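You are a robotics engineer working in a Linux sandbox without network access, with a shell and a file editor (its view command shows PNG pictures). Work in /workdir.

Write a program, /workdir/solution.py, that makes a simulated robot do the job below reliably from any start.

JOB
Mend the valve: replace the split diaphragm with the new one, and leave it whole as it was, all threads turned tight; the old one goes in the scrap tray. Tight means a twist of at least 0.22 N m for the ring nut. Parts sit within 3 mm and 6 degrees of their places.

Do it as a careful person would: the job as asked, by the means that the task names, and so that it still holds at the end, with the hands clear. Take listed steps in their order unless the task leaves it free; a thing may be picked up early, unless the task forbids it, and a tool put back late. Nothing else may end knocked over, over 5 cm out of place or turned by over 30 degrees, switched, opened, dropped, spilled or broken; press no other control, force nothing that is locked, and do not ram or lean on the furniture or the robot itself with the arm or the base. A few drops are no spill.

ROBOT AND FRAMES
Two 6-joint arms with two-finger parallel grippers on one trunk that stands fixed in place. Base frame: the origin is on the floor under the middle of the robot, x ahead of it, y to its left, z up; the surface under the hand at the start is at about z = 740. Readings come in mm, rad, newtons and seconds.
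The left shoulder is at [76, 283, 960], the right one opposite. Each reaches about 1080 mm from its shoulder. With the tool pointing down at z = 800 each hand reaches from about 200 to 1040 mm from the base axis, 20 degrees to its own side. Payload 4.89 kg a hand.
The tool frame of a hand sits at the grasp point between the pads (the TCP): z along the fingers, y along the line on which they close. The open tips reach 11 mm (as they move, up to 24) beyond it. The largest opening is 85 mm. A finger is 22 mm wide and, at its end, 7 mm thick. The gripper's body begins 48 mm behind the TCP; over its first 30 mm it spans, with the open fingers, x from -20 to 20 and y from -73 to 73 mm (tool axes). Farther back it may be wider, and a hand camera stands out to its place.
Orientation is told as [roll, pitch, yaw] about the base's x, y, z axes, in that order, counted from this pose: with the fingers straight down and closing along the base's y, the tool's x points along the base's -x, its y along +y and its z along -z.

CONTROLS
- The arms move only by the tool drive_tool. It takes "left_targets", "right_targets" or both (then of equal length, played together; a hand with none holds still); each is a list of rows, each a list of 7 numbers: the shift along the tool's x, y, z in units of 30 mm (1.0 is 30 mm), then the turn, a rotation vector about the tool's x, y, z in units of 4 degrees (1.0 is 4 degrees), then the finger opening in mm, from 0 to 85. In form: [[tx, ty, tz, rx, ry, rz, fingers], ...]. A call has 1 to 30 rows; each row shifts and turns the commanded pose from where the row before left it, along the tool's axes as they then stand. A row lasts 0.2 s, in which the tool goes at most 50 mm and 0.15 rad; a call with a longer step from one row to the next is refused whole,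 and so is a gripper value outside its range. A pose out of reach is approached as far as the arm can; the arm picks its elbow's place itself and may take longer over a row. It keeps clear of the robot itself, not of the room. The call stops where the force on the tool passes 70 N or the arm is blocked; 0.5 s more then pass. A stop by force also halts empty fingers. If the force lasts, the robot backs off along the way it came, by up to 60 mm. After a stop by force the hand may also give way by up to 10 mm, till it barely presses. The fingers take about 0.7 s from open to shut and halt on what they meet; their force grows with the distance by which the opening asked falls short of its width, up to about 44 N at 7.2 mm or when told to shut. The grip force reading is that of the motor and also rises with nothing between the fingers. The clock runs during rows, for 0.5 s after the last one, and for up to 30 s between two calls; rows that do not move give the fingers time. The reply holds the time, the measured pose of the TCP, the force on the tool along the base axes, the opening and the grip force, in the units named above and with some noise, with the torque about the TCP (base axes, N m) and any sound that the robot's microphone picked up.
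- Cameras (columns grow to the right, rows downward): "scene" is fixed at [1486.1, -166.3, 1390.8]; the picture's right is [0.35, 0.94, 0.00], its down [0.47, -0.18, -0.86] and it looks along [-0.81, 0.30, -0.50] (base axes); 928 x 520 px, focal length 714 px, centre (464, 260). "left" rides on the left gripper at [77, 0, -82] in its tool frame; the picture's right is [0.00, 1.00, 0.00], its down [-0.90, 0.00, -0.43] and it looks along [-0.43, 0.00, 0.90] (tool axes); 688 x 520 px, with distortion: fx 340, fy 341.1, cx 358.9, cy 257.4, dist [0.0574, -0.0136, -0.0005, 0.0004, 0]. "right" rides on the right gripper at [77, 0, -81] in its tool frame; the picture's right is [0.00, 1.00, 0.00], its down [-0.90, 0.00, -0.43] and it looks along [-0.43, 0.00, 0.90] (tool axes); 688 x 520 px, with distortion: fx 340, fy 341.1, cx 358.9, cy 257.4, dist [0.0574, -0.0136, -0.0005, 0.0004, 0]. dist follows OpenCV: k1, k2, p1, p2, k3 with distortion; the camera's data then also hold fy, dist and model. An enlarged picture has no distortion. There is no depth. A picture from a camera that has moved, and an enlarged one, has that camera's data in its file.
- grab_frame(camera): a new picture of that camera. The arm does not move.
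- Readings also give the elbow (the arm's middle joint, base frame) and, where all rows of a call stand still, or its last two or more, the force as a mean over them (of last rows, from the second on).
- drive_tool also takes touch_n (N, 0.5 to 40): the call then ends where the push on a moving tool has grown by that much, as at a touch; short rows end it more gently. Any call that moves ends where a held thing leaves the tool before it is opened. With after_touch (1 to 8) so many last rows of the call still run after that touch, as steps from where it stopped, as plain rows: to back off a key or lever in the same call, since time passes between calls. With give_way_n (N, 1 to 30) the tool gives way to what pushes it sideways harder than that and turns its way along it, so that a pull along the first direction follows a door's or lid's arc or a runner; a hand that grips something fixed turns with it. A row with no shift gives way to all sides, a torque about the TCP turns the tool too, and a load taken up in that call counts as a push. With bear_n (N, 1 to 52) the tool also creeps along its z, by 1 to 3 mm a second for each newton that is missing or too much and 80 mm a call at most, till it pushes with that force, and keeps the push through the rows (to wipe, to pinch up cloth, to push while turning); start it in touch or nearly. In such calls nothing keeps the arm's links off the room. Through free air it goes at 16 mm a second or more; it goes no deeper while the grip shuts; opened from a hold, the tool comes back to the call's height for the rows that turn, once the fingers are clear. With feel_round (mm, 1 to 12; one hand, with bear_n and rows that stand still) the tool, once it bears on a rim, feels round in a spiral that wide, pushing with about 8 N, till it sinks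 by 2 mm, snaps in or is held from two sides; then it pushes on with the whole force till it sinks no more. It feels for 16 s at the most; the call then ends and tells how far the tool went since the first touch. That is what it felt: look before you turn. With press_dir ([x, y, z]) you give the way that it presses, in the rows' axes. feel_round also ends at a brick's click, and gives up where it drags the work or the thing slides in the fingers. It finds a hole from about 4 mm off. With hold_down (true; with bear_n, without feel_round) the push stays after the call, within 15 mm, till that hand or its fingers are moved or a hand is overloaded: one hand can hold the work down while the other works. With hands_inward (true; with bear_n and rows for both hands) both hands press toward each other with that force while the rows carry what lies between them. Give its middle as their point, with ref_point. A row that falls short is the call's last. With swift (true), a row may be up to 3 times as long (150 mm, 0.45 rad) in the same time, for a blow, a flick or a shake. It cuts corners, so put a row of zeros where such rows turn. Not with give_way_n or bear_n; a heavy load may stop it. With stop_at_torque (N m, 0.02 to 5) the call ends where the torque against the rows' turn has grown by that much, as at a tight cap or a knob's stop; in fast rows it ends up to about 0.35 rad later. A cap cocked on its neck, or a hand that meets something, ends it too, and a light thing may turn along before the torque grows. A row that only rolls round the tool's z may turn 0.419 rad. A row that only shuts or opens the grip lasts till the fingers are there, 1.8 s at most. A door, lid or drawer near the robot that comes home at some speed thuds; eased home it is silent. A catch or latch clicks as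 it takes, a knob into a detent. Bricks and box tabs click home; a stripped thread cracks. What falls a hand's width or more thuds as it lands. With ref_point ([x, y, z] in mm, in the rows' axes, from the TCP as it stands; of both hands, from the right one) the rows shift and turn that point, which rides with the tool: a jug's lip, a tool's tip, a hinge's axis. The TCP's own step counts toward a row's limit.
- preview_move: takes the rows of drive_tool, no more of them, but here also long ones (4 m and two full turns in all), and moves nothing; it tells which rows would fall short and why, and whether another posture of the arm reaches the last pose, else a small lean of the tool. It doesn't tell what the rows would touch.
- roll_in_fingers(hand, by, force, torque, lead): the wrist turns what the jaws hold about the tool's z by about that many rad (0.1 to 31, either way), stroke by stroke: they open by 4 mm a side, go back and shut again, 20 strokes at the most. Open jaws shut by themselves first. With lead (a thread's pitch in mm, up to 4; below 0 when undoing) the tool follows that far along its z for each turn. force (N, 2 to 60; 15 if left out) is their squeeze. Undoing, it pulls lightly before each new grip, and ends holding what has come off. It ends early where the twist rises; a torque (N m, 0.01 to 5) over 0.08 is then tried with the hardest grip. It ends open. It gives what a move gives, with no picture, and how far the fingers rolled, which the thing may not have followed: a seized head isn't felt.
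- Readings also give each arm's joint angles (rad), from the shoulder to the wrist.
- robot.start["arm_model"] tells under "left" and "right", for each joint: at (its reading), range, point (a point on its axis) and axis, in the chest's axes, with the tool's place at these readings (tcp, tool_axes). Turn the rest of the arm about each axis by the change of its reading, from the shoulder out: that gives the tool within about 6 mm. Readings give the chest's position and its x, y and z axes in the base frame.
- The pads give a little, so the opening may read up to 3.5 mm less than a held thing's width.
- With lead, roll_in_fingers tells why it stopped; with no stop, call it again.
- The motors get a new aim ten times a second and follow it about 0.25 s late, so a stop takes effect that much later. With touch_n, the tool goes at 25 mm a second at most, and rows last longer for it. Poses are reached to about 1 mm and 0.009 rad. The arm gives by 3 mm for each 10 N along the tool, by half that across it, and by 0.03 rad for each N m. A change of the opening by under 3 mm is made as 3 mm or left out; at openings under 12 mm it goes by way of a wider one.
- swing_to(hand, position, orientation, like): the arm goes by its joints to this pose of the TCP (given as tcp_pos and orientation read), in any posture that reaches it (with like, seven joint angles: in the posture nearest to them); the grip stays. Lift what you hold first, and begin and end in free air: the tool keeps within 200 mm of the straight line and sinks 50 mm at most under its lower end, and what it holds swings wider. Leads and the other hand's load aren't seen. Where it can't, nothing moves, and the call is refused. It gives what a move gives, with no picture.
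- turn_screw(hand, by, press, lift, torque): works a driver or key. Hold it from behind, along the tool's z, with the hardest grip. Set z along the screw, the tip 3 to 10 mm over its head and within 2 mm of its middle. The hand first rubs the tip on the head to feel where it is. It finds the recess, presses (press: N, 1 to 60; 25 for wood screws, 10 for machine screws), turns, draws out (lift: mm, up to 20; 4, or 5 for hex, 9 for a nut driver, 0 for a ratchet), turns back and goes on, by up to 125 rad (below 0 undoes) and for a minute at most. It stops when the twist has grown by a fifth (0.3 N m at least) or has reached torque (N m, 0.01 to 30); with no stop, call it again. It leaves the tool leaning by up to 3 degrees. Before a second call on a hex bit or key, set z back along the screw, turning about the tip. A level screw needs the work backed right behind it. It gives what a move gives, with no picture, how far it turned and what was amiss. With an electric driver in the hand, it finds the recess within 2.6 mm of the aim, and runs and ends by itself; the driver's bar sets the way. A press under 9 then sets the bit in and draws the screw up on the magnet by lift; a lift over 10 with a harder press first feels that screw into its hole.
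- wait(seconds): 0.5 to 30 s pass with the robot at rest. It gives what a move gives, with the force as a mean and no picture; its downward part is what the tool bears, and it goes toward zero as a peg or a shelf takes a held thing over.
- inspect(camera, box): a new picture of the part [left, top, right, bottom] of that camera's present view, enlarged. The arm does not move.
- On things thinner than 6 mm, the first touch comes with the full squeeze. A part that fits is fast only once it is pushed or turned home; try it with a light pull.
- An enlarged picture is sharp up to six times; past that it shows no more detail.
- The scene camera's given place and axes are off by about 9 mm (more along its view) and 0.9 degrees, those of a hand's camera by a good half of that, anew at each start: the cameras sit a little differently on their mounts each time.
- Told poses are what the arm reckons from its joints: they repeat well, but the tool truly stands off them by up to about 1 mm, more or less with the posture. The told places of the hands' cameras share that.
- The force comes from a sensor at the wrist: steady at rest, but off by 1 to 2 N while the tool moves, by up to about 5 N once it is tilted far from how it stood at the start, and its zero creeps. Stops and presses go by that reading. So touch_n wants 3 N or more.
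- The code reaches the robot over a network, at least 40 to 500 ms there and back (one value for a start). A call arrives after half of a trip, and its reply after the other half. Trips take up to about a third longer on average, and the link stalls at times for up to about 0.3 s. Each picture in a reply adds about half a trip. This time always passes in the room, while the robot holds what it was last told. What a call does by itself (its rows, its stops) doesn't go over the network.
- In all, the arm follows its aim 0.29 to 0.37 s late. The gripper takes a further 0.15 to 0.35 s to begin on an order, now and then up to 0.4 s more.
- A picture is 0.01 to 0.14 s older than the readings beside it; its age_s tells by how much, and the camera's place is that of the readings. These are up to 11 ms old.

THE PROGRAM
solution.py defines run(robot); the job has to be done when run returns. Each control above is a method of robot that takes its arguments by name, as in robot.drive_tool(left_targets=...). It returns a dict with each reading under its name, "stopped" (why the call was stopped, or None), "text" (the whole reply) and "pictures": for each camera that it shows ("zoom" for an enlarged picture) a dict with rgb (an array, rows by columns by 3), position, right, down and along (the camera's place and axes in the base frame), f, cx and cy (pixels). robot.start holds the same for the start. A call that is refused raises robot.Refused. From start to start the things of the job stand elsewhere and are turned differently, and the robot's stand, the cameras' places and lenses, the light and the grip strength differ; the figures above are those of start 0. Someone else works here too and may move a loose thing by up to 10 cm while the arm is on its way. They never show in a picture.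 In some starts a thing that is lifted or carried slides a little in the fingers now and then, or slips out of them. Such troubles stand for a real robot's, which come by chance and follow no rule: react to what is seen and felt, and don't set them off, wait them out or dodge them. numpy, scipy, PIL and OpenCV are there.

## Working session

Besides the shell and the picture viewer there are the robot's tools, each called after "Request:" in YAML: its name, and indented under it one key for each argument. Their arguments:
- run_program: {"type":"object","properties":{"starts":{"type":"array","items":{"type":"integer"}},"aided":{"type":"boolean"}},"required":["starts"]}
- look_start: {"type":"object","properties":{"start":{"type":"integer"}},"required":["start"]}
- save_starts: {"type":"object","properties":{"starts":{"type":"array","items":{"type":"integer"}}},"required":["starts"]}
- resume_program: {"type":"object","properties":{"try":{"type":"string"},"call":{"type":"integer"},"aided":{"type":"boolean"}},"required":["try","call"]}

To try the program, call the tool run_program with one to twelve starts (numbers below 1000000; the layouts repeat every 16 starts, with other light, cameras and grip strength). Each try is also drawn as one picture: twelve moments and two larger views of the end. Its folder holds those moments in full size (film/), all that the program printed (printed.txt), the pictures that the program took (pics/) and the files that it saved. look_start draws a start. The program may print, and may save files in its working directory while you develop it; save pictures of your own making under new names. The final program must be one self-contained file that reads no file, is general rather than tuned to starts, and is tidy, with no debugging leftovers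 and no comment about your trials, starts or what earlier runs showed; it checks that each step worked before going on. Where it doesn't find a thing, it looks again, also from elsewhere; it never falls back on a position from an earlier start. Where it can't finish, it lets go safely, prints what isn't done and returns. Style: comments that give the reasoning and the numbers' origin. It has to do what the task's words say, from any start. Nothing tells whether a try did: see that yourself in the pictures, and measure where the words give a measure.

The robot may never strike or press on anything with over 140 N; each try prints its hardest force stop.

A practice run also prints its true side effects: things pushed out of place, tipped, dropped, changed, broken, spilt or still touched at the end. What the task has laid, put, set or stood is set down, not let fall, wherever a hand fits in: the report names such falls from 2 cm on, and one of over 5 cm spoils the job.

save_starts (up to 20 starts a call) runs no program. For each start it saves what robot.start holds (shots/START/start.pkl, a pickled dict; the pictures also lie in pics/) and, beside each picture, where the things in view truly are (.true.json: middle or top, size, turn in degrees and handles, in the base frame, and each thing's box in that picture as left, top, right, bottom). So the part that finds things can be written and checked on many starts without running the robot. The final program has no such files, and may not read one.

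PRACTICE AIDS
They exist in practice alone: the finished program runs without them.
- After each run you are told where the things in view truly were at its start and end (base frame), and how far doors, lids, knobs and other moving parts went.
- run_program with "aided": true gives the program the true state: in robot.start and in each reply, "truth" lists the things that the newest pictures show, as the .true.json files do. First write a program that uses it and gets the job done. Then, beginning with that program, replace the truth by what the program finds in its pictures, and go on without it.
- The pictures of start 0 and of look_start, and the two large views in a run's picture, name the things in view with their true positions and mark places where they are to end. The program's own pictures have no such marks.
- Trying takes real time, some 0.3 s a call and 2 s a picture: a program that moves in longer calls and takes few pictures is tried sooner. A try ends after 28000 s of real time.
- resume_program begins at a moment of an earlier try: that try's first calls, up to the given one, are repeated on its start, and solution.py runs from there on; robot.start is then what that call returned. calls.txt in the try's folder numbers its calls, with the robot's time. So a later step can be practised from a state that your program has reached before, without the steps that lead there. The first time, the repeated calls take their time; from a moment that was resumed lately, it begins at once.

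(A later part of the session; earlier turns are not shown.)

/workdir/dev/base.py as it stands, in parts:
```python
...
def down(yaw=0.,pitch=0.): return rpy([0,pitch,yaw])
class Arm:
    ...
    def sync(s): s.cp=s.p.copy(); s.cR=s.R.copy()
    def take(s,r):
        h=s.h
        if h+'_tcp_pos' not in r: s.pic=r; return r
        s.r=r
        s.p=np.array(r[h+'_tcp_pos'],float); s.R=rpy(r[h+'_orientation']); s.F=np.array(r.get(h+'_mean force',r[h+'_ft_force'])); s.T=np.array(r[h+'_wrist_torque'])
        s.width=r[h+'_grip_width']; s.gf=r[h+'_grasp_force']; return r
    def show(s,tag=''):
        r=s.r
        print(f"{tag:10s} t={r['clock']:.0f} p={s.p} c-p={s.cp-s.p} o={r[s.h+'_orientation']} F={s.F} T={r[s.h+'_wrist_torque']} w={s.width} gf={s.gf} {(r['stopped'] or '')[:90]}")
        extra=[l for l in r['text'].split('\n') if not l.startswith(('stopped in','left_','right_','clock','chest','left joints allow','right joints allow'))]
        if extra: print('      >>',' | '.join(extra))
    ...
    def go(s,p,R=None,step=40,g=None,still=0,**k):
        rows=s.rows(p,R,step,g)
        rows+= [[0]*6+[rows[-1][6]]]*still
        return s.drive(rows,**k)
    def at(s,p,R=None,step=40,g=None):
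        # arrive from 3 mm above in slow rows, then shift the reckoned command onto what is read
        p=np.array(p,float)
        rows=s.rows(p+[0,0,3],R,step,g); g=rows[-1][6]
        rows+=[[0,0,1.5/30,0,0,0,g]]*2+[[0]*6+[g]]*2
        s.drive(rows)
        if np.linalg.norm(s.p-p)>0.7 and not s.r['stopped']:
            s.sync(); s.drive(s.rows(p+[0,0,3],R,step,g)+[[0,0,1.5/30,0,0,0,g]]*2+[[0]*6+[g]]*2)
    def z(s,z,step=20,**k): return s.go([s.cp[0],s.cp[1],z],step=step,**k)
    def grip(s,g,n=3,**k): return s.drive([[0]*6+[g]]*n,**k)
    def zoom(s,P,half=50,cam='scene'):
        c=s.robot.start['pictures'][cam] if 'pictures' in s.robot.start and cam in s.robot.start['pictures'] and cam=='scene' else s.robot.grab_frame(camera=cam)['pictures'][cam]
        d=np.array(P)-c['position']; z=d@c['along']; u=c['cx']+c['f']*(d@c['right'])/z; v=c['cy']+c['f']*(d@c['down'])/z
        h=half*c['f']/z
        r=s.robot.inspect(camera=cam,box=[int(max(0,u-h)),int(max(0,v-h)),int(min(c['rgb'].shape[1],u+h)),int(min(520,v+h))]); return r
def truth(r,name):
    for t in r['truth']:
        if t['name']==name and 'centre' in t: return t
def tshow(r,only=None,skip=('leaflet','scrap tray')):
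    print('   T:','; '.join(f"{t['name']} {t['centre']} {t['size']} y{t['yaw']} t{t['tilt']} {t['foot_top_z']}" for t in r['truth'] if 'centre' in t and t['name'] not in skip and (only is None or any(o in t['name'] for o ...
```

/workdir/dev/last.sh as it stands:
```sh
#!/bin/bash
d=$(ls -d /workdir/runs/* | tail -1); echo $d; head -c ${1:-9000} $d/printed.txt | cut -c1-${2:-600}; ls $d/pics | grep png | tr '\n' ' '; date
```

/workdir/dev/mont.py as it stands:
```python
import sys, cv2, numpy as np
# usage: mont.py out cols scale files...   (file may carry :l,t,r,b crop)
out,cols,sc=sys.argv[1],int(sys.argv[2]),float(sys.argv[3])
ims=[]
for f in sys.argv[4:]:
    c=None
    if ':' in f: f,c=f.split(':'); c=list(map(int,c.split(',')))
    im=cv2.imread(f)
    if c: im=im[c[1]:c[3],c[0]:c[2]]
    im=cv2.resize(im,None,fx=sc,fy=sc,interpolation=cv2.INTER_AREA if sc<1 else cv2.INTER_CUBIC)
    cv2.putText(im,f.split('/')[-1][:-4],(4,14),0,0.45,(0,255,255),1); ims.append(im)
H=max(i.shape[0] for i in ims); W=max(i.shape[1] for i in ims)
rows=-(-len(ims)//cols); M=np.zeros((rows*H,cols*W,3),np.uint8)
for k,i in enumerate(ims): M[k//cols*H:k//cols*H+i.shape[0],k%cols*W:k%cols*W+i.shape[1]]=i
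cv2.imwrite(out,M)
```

```bash
cd /workdir; dev/last.sh 1200; tail -3 $(ls -d runs/* | tail -1)/calls.txt
```

```text
/workdir/runs/008_start11
up         t=153 p=[899.8 130.1 889.9] c-p=[0.2 0.2 0.1] o=[0.002, -0.012, 2.443] F=[0.3 0.  0.5] T=[0.02, 0.05, 0.0] w=52.9 gf=41.1 
touch      t=164 p=[780.1 200.2 764.7] c-p=[0. 0. 0.] o=[0.0, 0.002, 0.005] F=[-0.3  0.1  0.9] T=[-0.01, -0.04, 0.03] w=52.9 gf=41.3 stopped in row 6 (left hand): the force on the tool changed by as much as was asked; the c
   T: new diaphragm [800, -6, 754] [32, 32, 27] y-92 t0 [740, 767]; guide tube [900, 130, 821] [39, 39, 58] y0 t0 [792, 850]; solenoid coil [700, -21, 758] [38, 38, 36] y0 t0 [740, 776]; ring nut [780, 200, 750] [53, 53, 19] y1 t0 [740, 759]; retaining cap [760, 60, 747] [28, 28, 14] y0 t0 [740, 754]
grip       t=173 p=[899.6 129.6 843.2] c-p=[ 0.4  0.4 -0.2] o=[0.0, 0.0, -0.003] F=[0.19 1.13 0.45] T=[-0.13, 0.03, 0.01] w=20.7 gf=42.4 
pull       t=176 p=[899.5 130.  852.5] c-p=[ 0.5 -0.   0.5] o=[0.0, 0.0, -0.003] F=[ 0.4  0.2 -0.5] T=[-0.03, 0.04, -0.01] w=20.7 gf=42.0 
up         t=179 p=[899.7 129.2 904.7] c-p=[0.3 0.8 0.3] o=[0.0, 0.0, -0.003] F=[-0.2  0.6  0.1] T=[-0.06, -0.02, -0.01] w=20.7 gf=41.9 
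   T: plunger [900, 130, 822] [14, 14, 28] y0 t0 [808, 836]; guide tube [900, 129, 883] [39, 39, 58] y0 t0 [854, 912]; split d
045_scene.png 048_left.png 057_zoom.png 058_left.png 064_zoom.png 065_left.png 073_zoom.png 074_left.png 075_zoom.png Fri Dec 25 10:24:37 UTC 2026
57 189.8 s inspect
58 190.0 s grab_frame
59 190.1 s inspect
```

```bash
cd /workdir; d=runs/008_start11/pics; python3 dev/mont.py my/m.png 3 1 $d/057_zoom.png:204,0,724,520 $d/073_zoom.png:204,0,724,520 $d/075_zoom.png:204,0,724,520 $d/048_left.png:90,0,610,520 $d/065_left.png:90,0,610,520 $d/074_left.png:90,0,610,520
```

```text
(no output)
```

View /workdir/my/m.png

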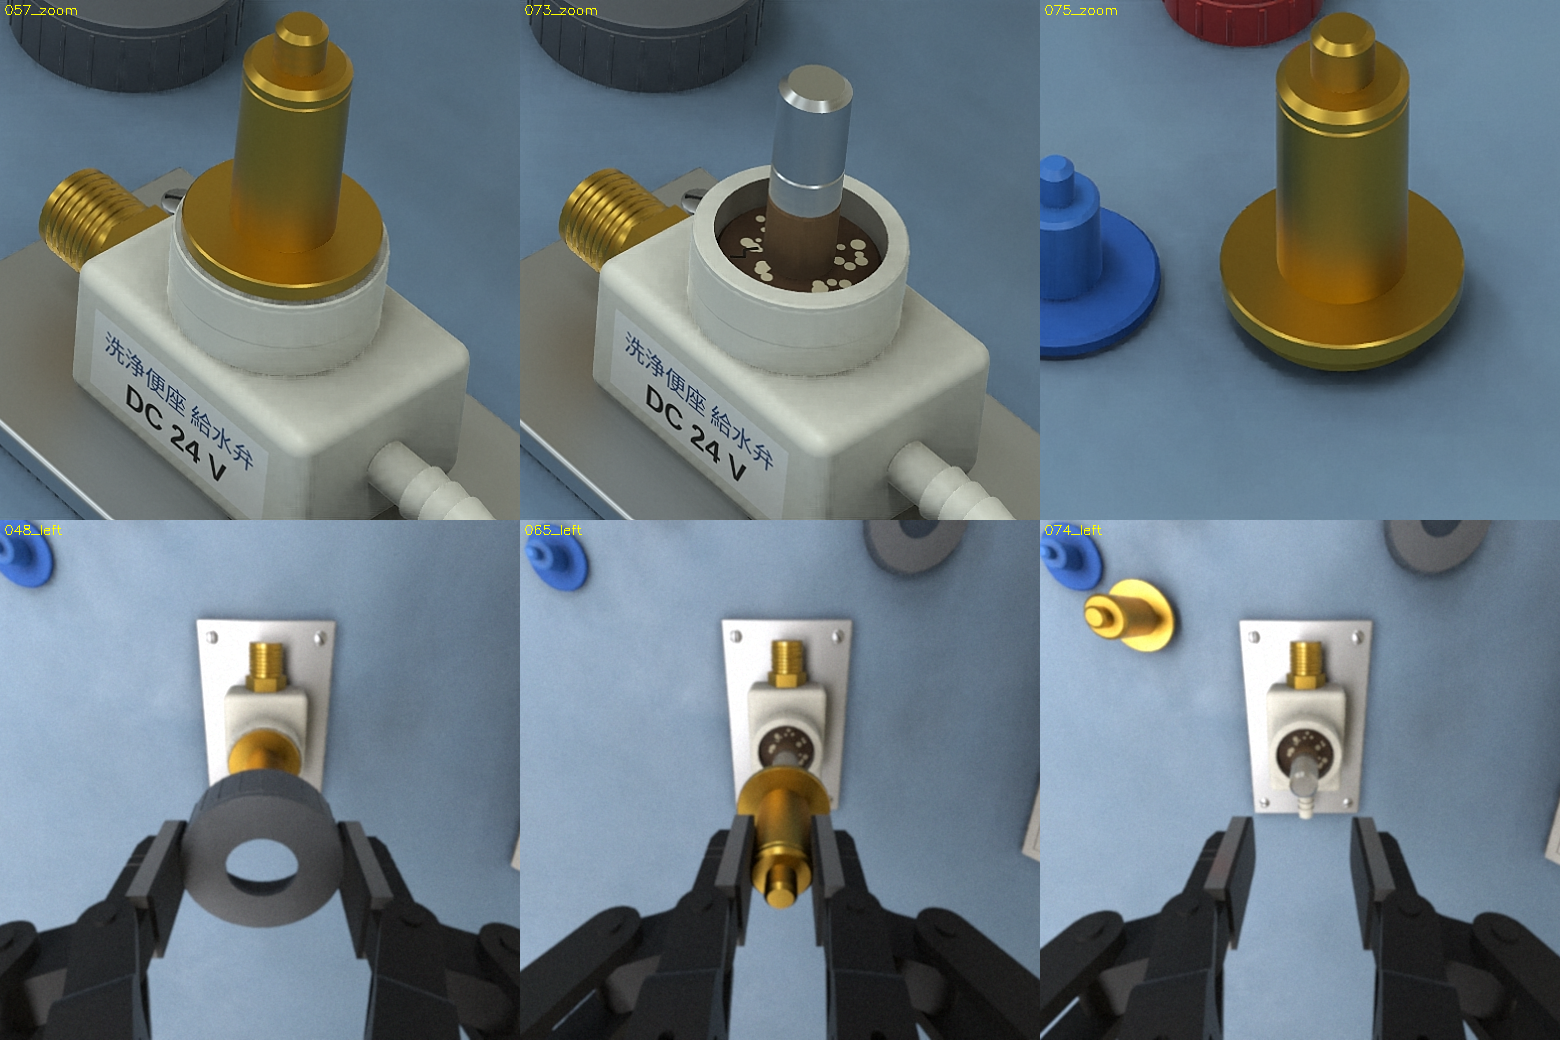

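```bash
cd /workdir; cat > dev/e1.py <<'E'
def run(robot):
    a=Arm(robot)
    V=np.array([900.,130.])
    robot.start['pictures']={'scene':robot.grab_frame(camera='scene')['pictures']['scene']}
    def park(spot,zt):
        a.go([*spot,a.cp[2]]); a.z(zt+5); a.go([*spot,zt-6],step=1,touch_n=3); a.show('touch')
        a.grip(min(85,a.width+14)); a.z(880)
    def pick(xy,z,w,up=880):
        a.go([*xy,a.cp[2]],down(),g=w+14); a.z(z+45); robot.grab_frame(camera='left')
        a.at([*xy,z],down(),step=20); a.grip(0); a.show('grip')
        a.z(z+8,step=1.5); a.show('pull'); a.z(up,step=10)
    def put(ztop,zhome,name,n=5):
        a.at([*V,ztop+4],down()); a.show('over'); robot.grab_frame(camera='left')
        a.go([*V,zhome-4],step=1.2,touch_n=n); a.show('in '+name); print('    short by',a.p[2]-zhome)
        tshow(a.zoom([*V,810],50),[name])
    def release():
        a.grip(min(85,a.width+14)); a.z(900)
    pick(V,841,14); park((700,60),841-808+740)
    pick(V,824,14)
    park((608,153),824-788+744)
    a.go([*V,880]); robot.grab_frame(camera='left'); a.zoom([*V,800],35)
    pick((800,-6),824-788+740,14); put(824+10,824,'new'); release()
    pick((700,60),841-808+740,14); put(841+7,841,'plunger'); release()
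    pick((829.6,29.3),843-792+740,21,905); put(843+44,843,'tube'); release()
    tshow(a.zoom([*V,810],50))
E
cat dev/base.py dev/e1.py > solution.py; tail -2 runs/008_start11/calls.txt
```

```text
58 190.0 s grab_frame
59 190.1 s inspect
```

Request:
resume_program:
  try: "runs/008_start11"
  call: 56
  aided: true

```text
start 11: the program ran to its end; ended at 306 s after 73 calls; force stops 0; side effects: none; picture: runs/009_start11/film.png
truly, at the start (base frame, mm): new diaphragm middle [800.0, -6.0, 754.0], turned -92.0 degrees; solenoid coil middle [900.0, 130.0, 823.0], turned 0.0 degrees; ring nut middle [900.0, 130.0, 795.0], turned 0.0 degrees; retaining cap middle [900.0, 130.0, 848.0], turned 0.0 degrees; scrap tray top [608.0, 153.0, 744.0], turned -27.0 degrees; scrap tray middle [608.0, 153.0, 751.0], turned -27.0 degrees; leaflet middle [794.0, 409.0, 873.0], turned 4.0 degrees
truly, at the end (base frame, mm): new diaphragm middle [900.0, 129.0, 801.0], turned -91.0 degrees; plunger middle [900.0, 129.0, 822.0], turned 0.0 degrees; guide tube middle [909.0, -67.0, 769.0], turned -71.0 degrees; solenoid coil middle [700.0, -21.0, 758.0], turned 0.0 degrees; ring nut middle [780.0, 200.0, 750.0], turned 1.0 degrees; retaining cap middle [760.0, 60.0, 747.0], turned 0.0 degrees; split diaphragm middle [608.0, 153.0, 757.0], turned 0.0 degrees; scrap tray top [608.0, 153.0, 744.0], turned -27.0 degrees; leaflet middle [794.0, 409.0, 873.0], turned 4.0 degrees; scrap tray middle [608.0, 153.0, 751.0], turned -27.0 degrees
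] T=[-0.06, 0.0, -0.03] w=11.5 gf=41.6 
over       t=248 p=[899.8 129.8 838. ] c-p=[0.2 0.2 0. ] o=[0.002, -0.005, -0.003] F=[ 0.58 -0.11  0.1 ] T=[0.02, 0.08, 0.01] w=11.1 gf=41.8 
in new     t=252 p=[899.7 129.7 825.4] c-p=[0. 0. 0.] o=[0.002, -0.005, -0.003] F=[-0.3  0.   0.9] T=[0.0, -0.08, 0.02] w=11.1 gf=41.7 stopped in row 15 (left hand): the force on the tool changed by as much as was asked; the 
    short by 1.3999999999999773
   T: new diaphragm [899, 129, 802] [32, 32, 27] y-91 t1 [788, 815]
grip       t=265 p=[699.6  60.5 773.1] c-p=[ 0.4 -0.5 -0.1] o=[-0.004, 0.0, -0.003] F=[-0.12  0.75  0.26] T=[-0.1, -0.05, 0.0] w=13.7 gf=41.9 
pull       t=267 p=[699.5  60.5 780.4] c-p=[ 0.5 -0.5  0.6] o=[-0.004, 0.0, -0.003] F=[ 0.2  1.  -0.5] T=[-0.13, 0.02, -0.01] w=13.7 gf=41.6 
over       t=274 p=[899.1 129.4 851.6] c-p=[0.9 0.6 0.4] o=[0.004, -0.007, -0.004] F=[-0.25  0.27  0.04] T=[-0.04, -0.01, 0.01] w=13.7 gf=41.9 
in plunger t=278 p=[899.  129.7 840.3] c-p=[0. 0. 0.] o=[0.004, -0.007, -0.004] F=[0.4 0.1 2.5] T=[0.0, 0.06, 0.01] w=13.7 gf=42.1 stopped in row 13 (left hand): the force on the tool changed by as much as was asked; the 
    short by -0.7000000000000455
   T: plunger [900, 129, 821] [14, 14, 28] y0 t0 [807, 835]
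grip       t=289 p=[829.3  28.5 791. ] c-p=[0.3 0.8 0. ] o=[-0.005, 0.0, 0.005] F=[-0.1   0.55  0.34] T=[-0.07, -0.03, 0.0] w=20.7 gf=41.5 
pull       t=291 p=[829.5  28.8 799. ] c-p=[0.1 0.5 0. ] o=[-0.003, 0.0, 0.005] F=[-0.1  0.1 -1.2] T=[-0.02, -0.02, -0.02] w=20.7 gf=42.1 
over       t=295 p=[899.6 129.6 891.7] c-p=[0. 0. 0.] o=[-0.007, 0.004, 0.005] F=[ 0.4 -0.2  0.4] T=[0.02, 0.04, 0.0] w=0.0 gf=33.7 stopped in row 6 (left hand): the held thing left the tool; the commanded pose is now the 
in tube    t=302 p=[900.  129.3 858.8] c-p=[0. 0. 0.] o=[-0.004, 0.002, 0.005] F=[-1.4  0.3  1.4] T=[-0.03, -0.18, 0.02] w=0.0 gf=34.1 stopped in row 30 (left hand): the force on the tool changed by as much as was asked; the 
    short by 15.799999999999955
   T: guide tube [909, -67, 769] [39, 39, 58] y-71 t0 [740, 798]
   T: new diaphragm [900, 129, 801] [32, 32, 27] y-91 t0 [788, 815]; plunger [900, 129, 822] [14, 14, 28] y0 t0 [808, 836]; guide tube [909, -67, 769] [39, 39, 58] y-71 t0 [740, 798]; solenoid coil [700, -21, 758] [38, 38, 36] y0 t0 [740, 776]; ring nut [780, 200, 750] [53, 53, 19] y1 t0 [740, 759]; retaining cap [760, 60, 747] [28, 28, 14] y0 t0 [740, 754]; split diaphragm [608, 153, 757] [32, 32, 27] y0 t0 [744, 771]
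```

```bash
cd /workdir; dev/last.sh 2000 250; tail -3 $(ls -d runs/* | tail -1)/calls.txt
```

```text
/workdir/runs/009_start11
grip       t=196 p=[900.5 129.8 840.8] c-p=[-0.5  0.2  0.2] o=[0.0, 0.0, 0.005] F=[-0.11  0.21  0.37] T=[-0.03, -0.03, 0.01] w=13.7 gf=41.5 
pull       t=198 p=[900.3 129.8 848.8] c-p=[-0.3  0.2  0.2] o=[0.0, 0.0, 0.005] F=[-0.1  0.9  0.7] T=[-0.12, -0.01, -0.02] w=13.7 gf=41.6 
touch      t=206 p=[700.9  58.8 772.8] c-p=[0. 0. 0.] o=[0.0, 0.0, 0.005] F=[-0.2  1.3  1. ] T=[-0.15, -0.03, 0.02] w=13.7 gf=42.5 stopped in row 7 (left hand): the force on the tool changed by as much as was asked; the c
grip       t=216 p=[899.8 130.1 824.7] c-p=[ 0.2 -0.1 -0.7] o=[0.0, 0.003, -0.003] F=[0.13 0.04 0.83] T=[-0.02, 0.08, 0.03] w=11.1 gf=42.2 
pull       t=218 p=[899.7 130.2 832.1] c-p=[ 0.3 -0.2 -0.1] o=[0.0, 0.003, -0.003] F=[-0.3  0.5 -0.5] T=[-0.05, -0.04, 0.0] w=11.1 gf=41.2 
touch      t=225 p=[608.6 153.5 790.4] c-p=[0. 0. 0.] o=[-0.002, -0.005, -0.003] F=[-0.2  0.4  2.4] T=[-0.04, -0.07, 0.02] w=4.8 gf=38.6 stopped in row 4 (left hand): the force on the tool changed by as much as was asked; the c
grip       t=240 p=[800.3  -6.1 776.1] c-p=[-0.3  0.1 -0.1] o=[-0.004, 0.004, 0.005] F=[-0.34  0.34  0.27] T=[-0.07, -0.02, -0.01] w=11.5 gf=41.7 
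pull       t=242 p=[800.4  -6.  783.4] c-p=[-0.4  0.   0.6] o=[-0.004, 0.004, 0.005] F=[ 0.   0.4 -0.2] T=[-0.06, 0.0, -0.03] w=11.5 gf=41.6 
over       t=248 p=[899.8 129.8 838. ] c-p=[0.2 0.2 0. ] o=[0.002, -0.005, -0.003] F=[ 0.58 -0.11  0.1 ] T=[0.02, 0.08, 0.01] w=11.1 gf=41.8 
in new     t=252 p=[899.7 129.7 825.4] c-p=[0. 0. 0.] o=[0.002, -0.005, -0.003] F=[-0.3  0.   0.9] T=[0.0, -0.08, 0.02] w=11.1 gf=41.7 stopped in row 15 (left hand): the force on the tool changed by as much as was asked; the 
    short by 1.3999999999999773
   T: new diaphragm [899, 129, 802] [32, 32, 27] y-91 t1 [788, 815]
grip       t=265 p=[699.6  60.5 773.1] c-p=[ 0.4 -0.5 -0.1] o=[-0.004, 0.0, -0.003] F=[-0.12  0.75  0.26] T=[-0.1, -0.05, 0.0] w=13.7 gf=41.9 
pull       t=267 p=[699.5  60.5 780.4] c-p=[ 0.5 -0.5  0.6] o=[-0.004, 0.0, -0.003] F=[ 0.
074_scene.png 077_left.png 091_left.png 103_left.png 104_zoom.png 107_left.png 116_left.png 119_zoom.png 124_left.png 133_left.png 136_zoom.png 141_left.png 149_left.png 151_zoom.png 154_zoom.png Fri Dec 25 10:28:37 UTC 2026
127 304.4 s drive_tool
128 305.8 s drive_tool
129 305.9 s inspect
```

```bash
cd /workdir; d=runs/009_start11; grep -n -B1 -A2 "held thing" $d/printed.txt | cut -c1-260; ls $d/film; sed -n 110,124p $d/calls.txt; python3 dev/mont.py my/m.png 3 0.8 $d/pics/104_zoom.png:204,0,724,520 $d/pics/116_left.png:90,0,610,520 $d/pics/133_left.png:90,0,610,520 $d/pics/141_left.png:90,0,610,520 $d/pics/149_left.png:0,0,520,520 $d/pics/124_left.png:90,0,610,520
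```

```text
20-pull       t=291 p=[829.5  28.8 799. ] c-p=[0.1 0.5 0. ] o=[-0.003, 0.0, 0.005] F=[-0.1  0.1 -1.2] T=[-0.02, -0.02, -0.02] w=20.7 gf=42.1 
21:over       t=295 p=[899.6 129.6 891.7] c-p=[0. 0. 0.] o=[-0.007, 0.004, 0.005] F=[ 0.4 -0.2  0.4] T=[0.02, 0.04, 0.0] w=0.0 gf=33.7 stopped in row 6 (left hand): the held thing left the tool; the commanded pose is now the 
22-in tube    t=302 p=[900.  129.3 858.8] c-p=[0. 0. 0.] o=[-0.004, 0.002, 0.005] F=[-1.4  0.3  1.4] T=[-0.03, -0.18, 0.02] w=0.0 gf=34.1 stopped in row 30 (left hand): the force on the tool changed by as much as was asked; the 
23-    short by 15.799999999999955
00_49s.png
01_119s.png
02_160s.png
03_169s.png
04_188s.png
05_190s.png
06_211s.png
07_224s.png
08_249s.png
09_263s.png
10_294s.png
11_306s.png
110 273.9 s grab_frame
111 277.5 s drive_tool
112 277.6 s inspect
113 279.3 s drive_tool
114 280.6 s drive_tool
115 282.1 s drive_tool
116 283.6 s drive_tool
117 283.7 s grab_frame
118 285.8 s drive_tool
119 287.5 s drive_tool
120 289.2 s drive_tool
121 291.1 s drive_tool
122 294.0 s drive_tool
123 295.4 s drive_tool
124 295.5 s grab_frame
```

View /workdir/my/m.png

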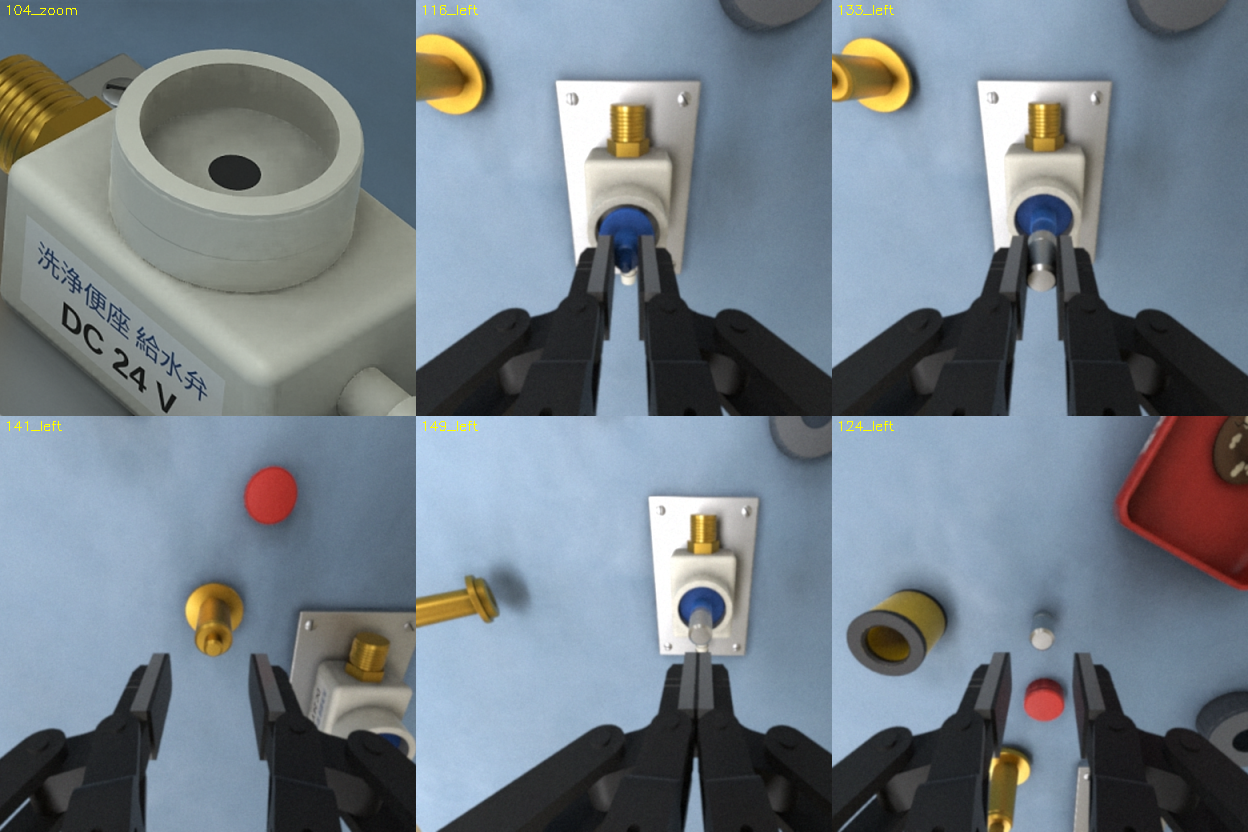

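```bash
cd /workdir; cat > dev/e1.py <<'E'
def run(robot):
    a=Arm(robot)
    V=np.array([900.,130.])
    robot.start['pictures']={'scene':robot.grab_frame(camera='scene')['pictures']['scene']}
    def pick(xy,z,w,up=880):
        a.go([*xy,a.cp[2]],down(),g=w+14); a.z(z+45)
        a.at([*xy,z],down(),step=20); a.grip(0); a.show('grip')
        a.z(z+8,step=1.5); a.z(up,step=10); a.show('up')
    def put(ztop,zhome,name,n=5):
        a.go([*V,a.cp[2]],down(),step=15); a.show('carried')
        a.at([*V,ztop+4],down()); a.show('over'); robot.grab_frame(camera='left')
        a.go([*V,zhome-6],step=1.5,touch_n=n); a.show('in '+name); print('    short by',a.p[2]-zhome)
        tshow(a.zoom([*V,810],50),[name])
    def release():
        a.grip(min(85,a.width+14)); a.z(900)
    a.show('start')
    a.z(905,step=10); a.show('up')
    put(843+44,843,'tube'); release()
    pick((780,200),808.5-786+740,53,890); put(808.5+64,808.5,'nut')
    for k in range(3):
        a.take(robot.roll_in_fingers(hand='left',by=31,force=30,lead=2,torque=0.35)); a.sync(); a.show('roll')
        tshow(a.zoom([*V,810],50),['nut','tube'])
        if a.r['stopped']: break
E
cat dev/base.py dev/e1.py > solution.py
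```

```text
(no output)
```

Request:
resume_program:
  try: "runs/009_start11"
  call: 121
  aided: true

```text
start 11: the program ran to its end; ended at 433 s after 28 calls; force stops 0; side effects: none; picture: runs/010_start11/film.png
truly, at the start (base frame, mm): new diaphragm middle [800.0, -6.0, 754.0], turned -92.0 degrees; solenoid coil middle [900.0, 130.0, 823.0], turned 0.0 degrees; ring nut middle [900.0, 130.0, 795.0], turned 0.0 degrees; retaining cap middle [900.0, 130.0, 848.0], turned 0.0 degrees; scrap tray top [608.0, 153.0, 744.0], turned -27.0 degrees; scrap tray middle [608.0, 153.0, 751.0], turned -27.0 degrees; leaflet middle [794.0, 409.0, 873.0], turned 4.0 degrees
truly, at the end (base frame, mm): guide tube middle [900.0, 130.0, 821.0], turned 0.0 degrees; solenoid coil middle [700.0, -21.0, 758.0], turned 0.0 degrees; ring nut middle [900.0, 130.0, 795.0], turned -10.0 degrees; retaining cap middle [760.0, 60.0, 747.0], turned 0.0 degrees; split diaphragm middle [608.0, 154.0, 757.0], turned 0.0 degrees; scrap tray top [608.0, 153.0, 744.0], turned -27.0 degrees; leaflet middle [794.0, 409.0, 873.0], turned 4.0 degrees; scrap tray middle [608.0, 153.0, 751.0], turned -27.0 degrees
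start      t=292 p=[830.   29.2 790.3] c-p=[0. 0. 0.] o=[-0.004, 0.002, -0.004] F=[ 0.1 -0.3 -1.3] T=[0.04, 0.01, -0.02] w=20.7 gf=41.6 
up         t=295 p=[829.8  29.  905.7] c-p=[ 0.2  0.2 -0.7] o=[-0.004, 0.002, -0.004] F=[-0.9  0.1 -1.7] T=[-0.01, -0.11, 0.01] w=20.7 gf=41.4 
carried    t=298 p=[899.3 129.9 905.9] c-p=[ 0.7  0.1 -0.9] o=[0.002, -0.002, 0.005] F=[-0.1  0.2 -1.4] T=[-0.04, -0.01, 0.0] w=20.7 gf=41.7 
over       t=301 p=[899.5 129.9 890.7] c-p=[0.5 0.1 0.3] o=[0.002, -0.002, 0.005] F=[ 0.01  0.04 -0.14] T=[0.01, -0.02, 0.01] w=20.7 gf=42.1 
in tube    t=310 p=[899.7 130.4 836.9] c-p=[ 0.3 -0.4  0.1] o=[0.002, -0.002, 0.005] F=[ 0.   0.5 -0.9] T=[-0.07, 0.0, 0.01] w=20.7 gf=42.1 
    short by -6.100000000000023
   T: guide tube [900, 130, 823] [39, 39, 58] y0 t0 [794, 852]
grip       t=324 p=[779.6 200.6 762.9] c-p=[ 0.4 -0.6 -0.4] o=[0.002, 0.0, 0.005] F=[-0.19 -0.26 -0.04] T=[0.04, -0.02, 0.01] w=52.9 gf=41.4 
up         t=329 p=[779.7 200.1 890.2] c-p=[ 0.3 -0.1 -0.2] o=[0.002, 0.002, 0.005] F=[0.4 0.5 0. ] T=[-0.07, 0.06, -0.02] w=52.9 gf=41.3 
carried    t=332 p=[900.3 130.1 889.9] c-p=[-0.3 -0.1  0.1] o=[0.004, 0.002, 0.005] F=[-0.9  1.  -1.5] T=[-0.14, -0.13, 0.0] w=52.9 gf=41.1 
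over       t=333 p=[900.1 130.3 876.6] c-p=[-0.1 -0.3 -0.1] o=[0.002, 0.0, 0.005] F=[ 0.16  0.39 -0.55] T=[-0.05, -0.02, 0.01] w=52.9 gf=40.9 
in nut     t=343 p=[899.7 130.  814.8] c-p=[0. 0. 0.] o=[0.002, 0.0, 0.005] F=[ 0.1 -0.6  0.8] T=[0.03, 0.07, 0.0] w=52.9 gf=41.7 stopped in row 13 (left hand): the force on the tool changed by as much as was asked; the 
    short by 6.2999999999999545
   T: ring nut [900, 130, 801] [53, 53, 19] y1 t0 [792, 811]
roll       t=410 p=[900.  129.9 810.5] c-p=[0. 0. 0.] o=[-0.005, 0.002, -2.791] F=[0.03 0.5  0.96] T=[-0.03, 0.0, 0.0] w=65.9 gf=0.1 
      >> fingers rolled: 18.5 | strokes: 7
   T: guide tube [900, 130, 821] [39, 39, 58] y0 t0 [792, 850]; ring nut [900, 130, 796] [53, 53, 19] y21 t0 [786, 805]
roll       t=433 p=[899.3 129.5 811. ] c-p=[0. 0. 0.] o=[0.002, -0.003, 0.862] F=[0.18 0.34 0.1 ] T=[-0.02, 0.04, -0.01] w=67.0 gf=0.0 the twist at the wrist rose to the torque asked for
      >> fingers rolled: 0.506 | strokes: 2 | stopped: the twist at the wrist rose to the torque asked for
   T: guide tube [900, 130, 821] [39, 39, 58] y0 t0 [792, 850]; ring nut [900, 130, 795] [53, 53, 19] y-10 t0 [786, 805]
```

```bash
cd /workdir; dev/last.sh 1500 250; tail -3 $(ls -d runs/* | tail -1)/calls.txt
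```

```text
/workdir/runs/010_start11
start      t=292 p=[830.   29.2 790.3] c-p=[0. 0. 0.] o=[-0.004, 0.002, -0.004] F=[ 0.1 -0.3 -1.3] T=[0.04, 0.01, -0.02] w=20.7 gf=41.6 
up         t=295 p=[829.8  29.  905.7] c-p=[ 0.2  0.2 -0.7] o=[-0.004, 0.002, -0.004] F=[-0.9  0.1 -1.7] T=[-0.01, -0.11, 0.01] w=20.7 gf=41.4 
carried    t=298 p=[899.3 129.9 905.9] c-p=[ 0.7  0.1 -0.9] o=[0.002, -0.002, 0.005] F=[-0.1  0.2 -1.4] T=[-0.04, -0.01, 0.0] w=20.7 gf=41.7 
over       t=301 p=[899.5 129.9 890.7] c-p=[0.5 0.1 0.3] o=[0.002, -0.002, 0.005] F=[ 0.01  0.04 -0.14] T=[0.01, -0.02, 0.01] w=20.7 gf=42.1 
in tube    t=310 p=[899.7 130.4 836.9] c-p=[ 0.3 -0.4  0.1] o=[0.002, -0.002, 0.005] F=[ 0.   0.5 -0.9] T=[-0.07, 0.0, 0.01] w=20.7 gf=42.1 
    short by -6.100000000000023
   T: guide tube [900, 130, 823] [39, 39, 58] y0 t0 [794, 852]
grip       t=324 p=[779.6 200.6 762.9] c-p=[ 0.4 -0.6 -0.4] o=[0.002, 0.0, 0.005] F=[-0.19 -0.26 -0.04] T=[0.04, -0.02, 0.01] w=52.9 gf=41.4 
up         t=329 p=[779.7 200.1 890.2] c-p=[ 0.3 -0.1 -0.2] o=[0.002, 0.002, 0.005] F=[0.4 0.5 0. ] T=[-0.07, 0.06, -0.02] w=52.9 gf=41.3 
carried    t=332 p=[900.3 130.1 889.9] c-p=[-0.3 -0.1  0.1] o=[0.004, 0.002, 0.005] F=[-0.9  1.  -1.5] T=[-0.14, -0.13, 0.0] w=52.9 gf=41.1 
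over       t=333 p=[900.1 130.3 876.6] c-p=[-0.1 -0.3 -0.1] o=[0.002, 0.0, 0.005] F=[ 0.16  0.39 -0.55] T=[-0.05, -0.02, 0.01] w=52.9 gf=40.9 
in nut     t=343 p=[899.7 130.  814.8] c-p=[0. 0. 0.] o=[0.002, 0.0, 0.005] F=[ 0.1 -0.6  0.8] T=[0.03, 0.07, 0.0] w=52.9 gf=41.7 stop
148_scene.png 153_left.png 157_zoom.png 170_left.png 174_zoom.png 177_zoom.png 180_zoom.png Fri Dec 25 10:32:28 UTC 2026
147 410.1 s inspect
148 432.8 s roll_in_fingers
149 432.9 s inspect
```

```bash
cd /workdir; cat > dev/e2.py <<'E'
P={'retaining cap':(841,866.5,28,14,12),'solenoid coil':(805,842,38,36,46),'ring nut':(786,808.5,53,19,65),'guide tube':(792,843,21,58,46),'plunger':(808,841,14,28,8),'split diaphragm':(788,823.5,14,27,28),'new diaphragm':(788,823.5,14,27,11)}
class Lost(Exception): pass
def run(robot):
    a=Arm(robot); b=Arm(robot,'right'); b.go([450,-450,1050])
    T={t['name']:t for t in robot.start['truth'] if 'centre' in t}
    V=np.array(T['retaining cap']['centre'][:2])
    def fresh(name,cam='left'):
        t=truth(a.r,name) if False else None
        r=robot.grab_frame(camera=cam); t=truth(r,name)
        if t is None: t=truth(robot.grab_frame(camera='scene'),name)
        return t
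    state={}
    def log(tag,name):
        t=truth(a.r,name)
        rel=None if t is None else np.array(t['centre'])-a.p
        if tag=='grip': state['rel']=rel; state['w']=a.width; print(f"{name} grip t={a.r['clock']:.0f} rel={rel} w={a.width} F={a.F}"); return
        if rel is None: print('   no truth',tag)
        elif state['rel'] is None: state['rel']=rel
        elif np.linalg.norm(rel-state['rel'])>1.6 or t['tilt']>1 or abs(a.width-state['w'])>0.8:
            print(f"   SLIDE {name} {tag} t={a.r['clock']:.0f} d={rel-state['rel']} tilt={t['tilt']} w={a.width} p={a.p}"); state['rel']=rel; state['w']=a.width
        if 'left the tool' in (a.r['stopped'] or ''):
            print(f"   LOST {name} {tag} t={a.r['clock']:.0f} p={a.p} {a.r['stopped'][:20]}"); robot.wait(seconds=3)
            t=fresh(name,'scene'); print('     now',t)
            raise Lost
    occ=[(V+[-40,0],75),(V+[40,0],75),(np.array(T['scrap tray']['centre'][:2]),110),(np.array(T['new diaphragm']['centre'][:2]),65)]
    def spot():
        best=None
        for x in range(560,920,10):
            for y in range(-70,int(V[1])+20,10):
                q=np.array([x,y],float)
                if np.hypot(x-60,y-420)>885 or any(np.linalg.norm(q-c)<r for c,r in occ): continue
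                d=np.linalg.norm(q-V)
                if best is None or d<best[0]: best=(d,q)
        occ.append((best[1],72)); return best[1]
    where={'new diaphragm':np.array(T['new diaphragm']['centre'][:2])}
    def gripup(name,xy,z,up):
        foot,zg,w,h,lift=P[name]
        a.at([*xy,z],down(),step=20); a.grip(0); log('grip',name)
        if name=='ring nut' and z>800:
            for k in range(4):
                a.take(robot.roll_in_fingers(hand='left',by=-31,force=30,lead=-2)); a.sync(); a.open=0
                if a.r['stopped']: break
            print('  ',a.r['stopped']); log('grip',name); z=a.p[2]
        a.z(z+6,step=1.5); log('pull',name); a.z(up,step=12); log('up',name)
    def setdown(name,xy,zs=740):
        foot,zg,w,h,lift=P[name]; zt=zg-foot+zs
        a.go([*xy,a.cp[2]],down(),step=25); log('carry',name); a.z(zt+14); log('lower',name); a.go([*xy,zt-8],step=1.5,touch_n=3); log('touch',name)
        a.grip(min(85,w+14)); a.z(900); where[name]=np.array(xy)
    def frompark(name):
        foot,zg,w,h,lift=P[name]
        for k in range(3):
            a.go([*where[name],900],down(),g=w+20); a.z(zg-foot+740+60)
            t=fresh(name); xy=np.array(t['centre'][:2])
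            if np.linalg.norm(xy-where[name])>2.5: print('   MOVED',name,where[name],t)
            if t['tilt']>5: print('   fallen',t); raise SystemError
            where[name]=xy
            if np.linalg.norm(xy-a.p[:2])<3: break
            a.z(900)
        gripup(name,xy,zg-foot+740,max(zg+lift+8,zg-foot+805))
    def insert(name):
        foot,zg,w,h,lift=P[name]
        a.go([*V,a.cp[2]],down(),step=25); log('carry',name)
        a.at([*V,zg+lift+3],down()); log('over',name)
        a.go([*V,zg-6],step=2,touch_n=20 if 'cap' in name else 5); log('in',name); print('   in',name,'short by',round(a.p[2]-zg,1),[l for l in a.r['text'].split('\n') if 'heard' in l])
        if name=='ring nut':
            for k in range(4):
                a.take(robot.roll_in_fingers(hand='left',by=31,force=30,lead=2,torque=0.35)); a.sync()
                if a.r['stopped']: break
            print('  ',a.r['stopped'],truth(a.r,name))
        a.grip(min(85,w+14)); a.z(900); a.go([*V,900],down())
    try:
        a.go([V[0]-130,V[1],1030],down()); a.go([*V,900],down(),step=30)
        for name in list(P)[:6]:
            foot,zg,w,h,lift=P[name]
            a.go([*V,900],down(),g=w+14); robot.grab_frame(camera='left')
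            if 'split' in name:
                t=fresh('scrap tray','scene'); xy=np.array(t['centre'][:2]); robot.grab_frame(camera='left')
                if np.linalg.norm(xy-T['scrap tray']['centre'][:2])>2: print('   MOVED tray',xy)
            else: xy=spot()
            try:
                gripup(name,V,zg,max(zg+lift+8,zg-foot+805)); setdown(name,xy,744 if 'split' in name else 740)
            except Lost:
                a.grip(60); a.z(900); where[name]=np.array(fresh(name,'scene')['centre'][:2])
        for name in list(P)[::-1]:
            if 'split' in name: continue
            for k in range(3):
                try: frompark(name); insert(name); break
                except Lost: a.grip(60); a.z(900); where[name]=np.array(fresh(name,'scene')['centre'][:2])
    except SystemError: pass
    print('end',a.r['clock'])
E
cat dev/base.py dev/e2.py > solution.py
```

```text
(no output)
```

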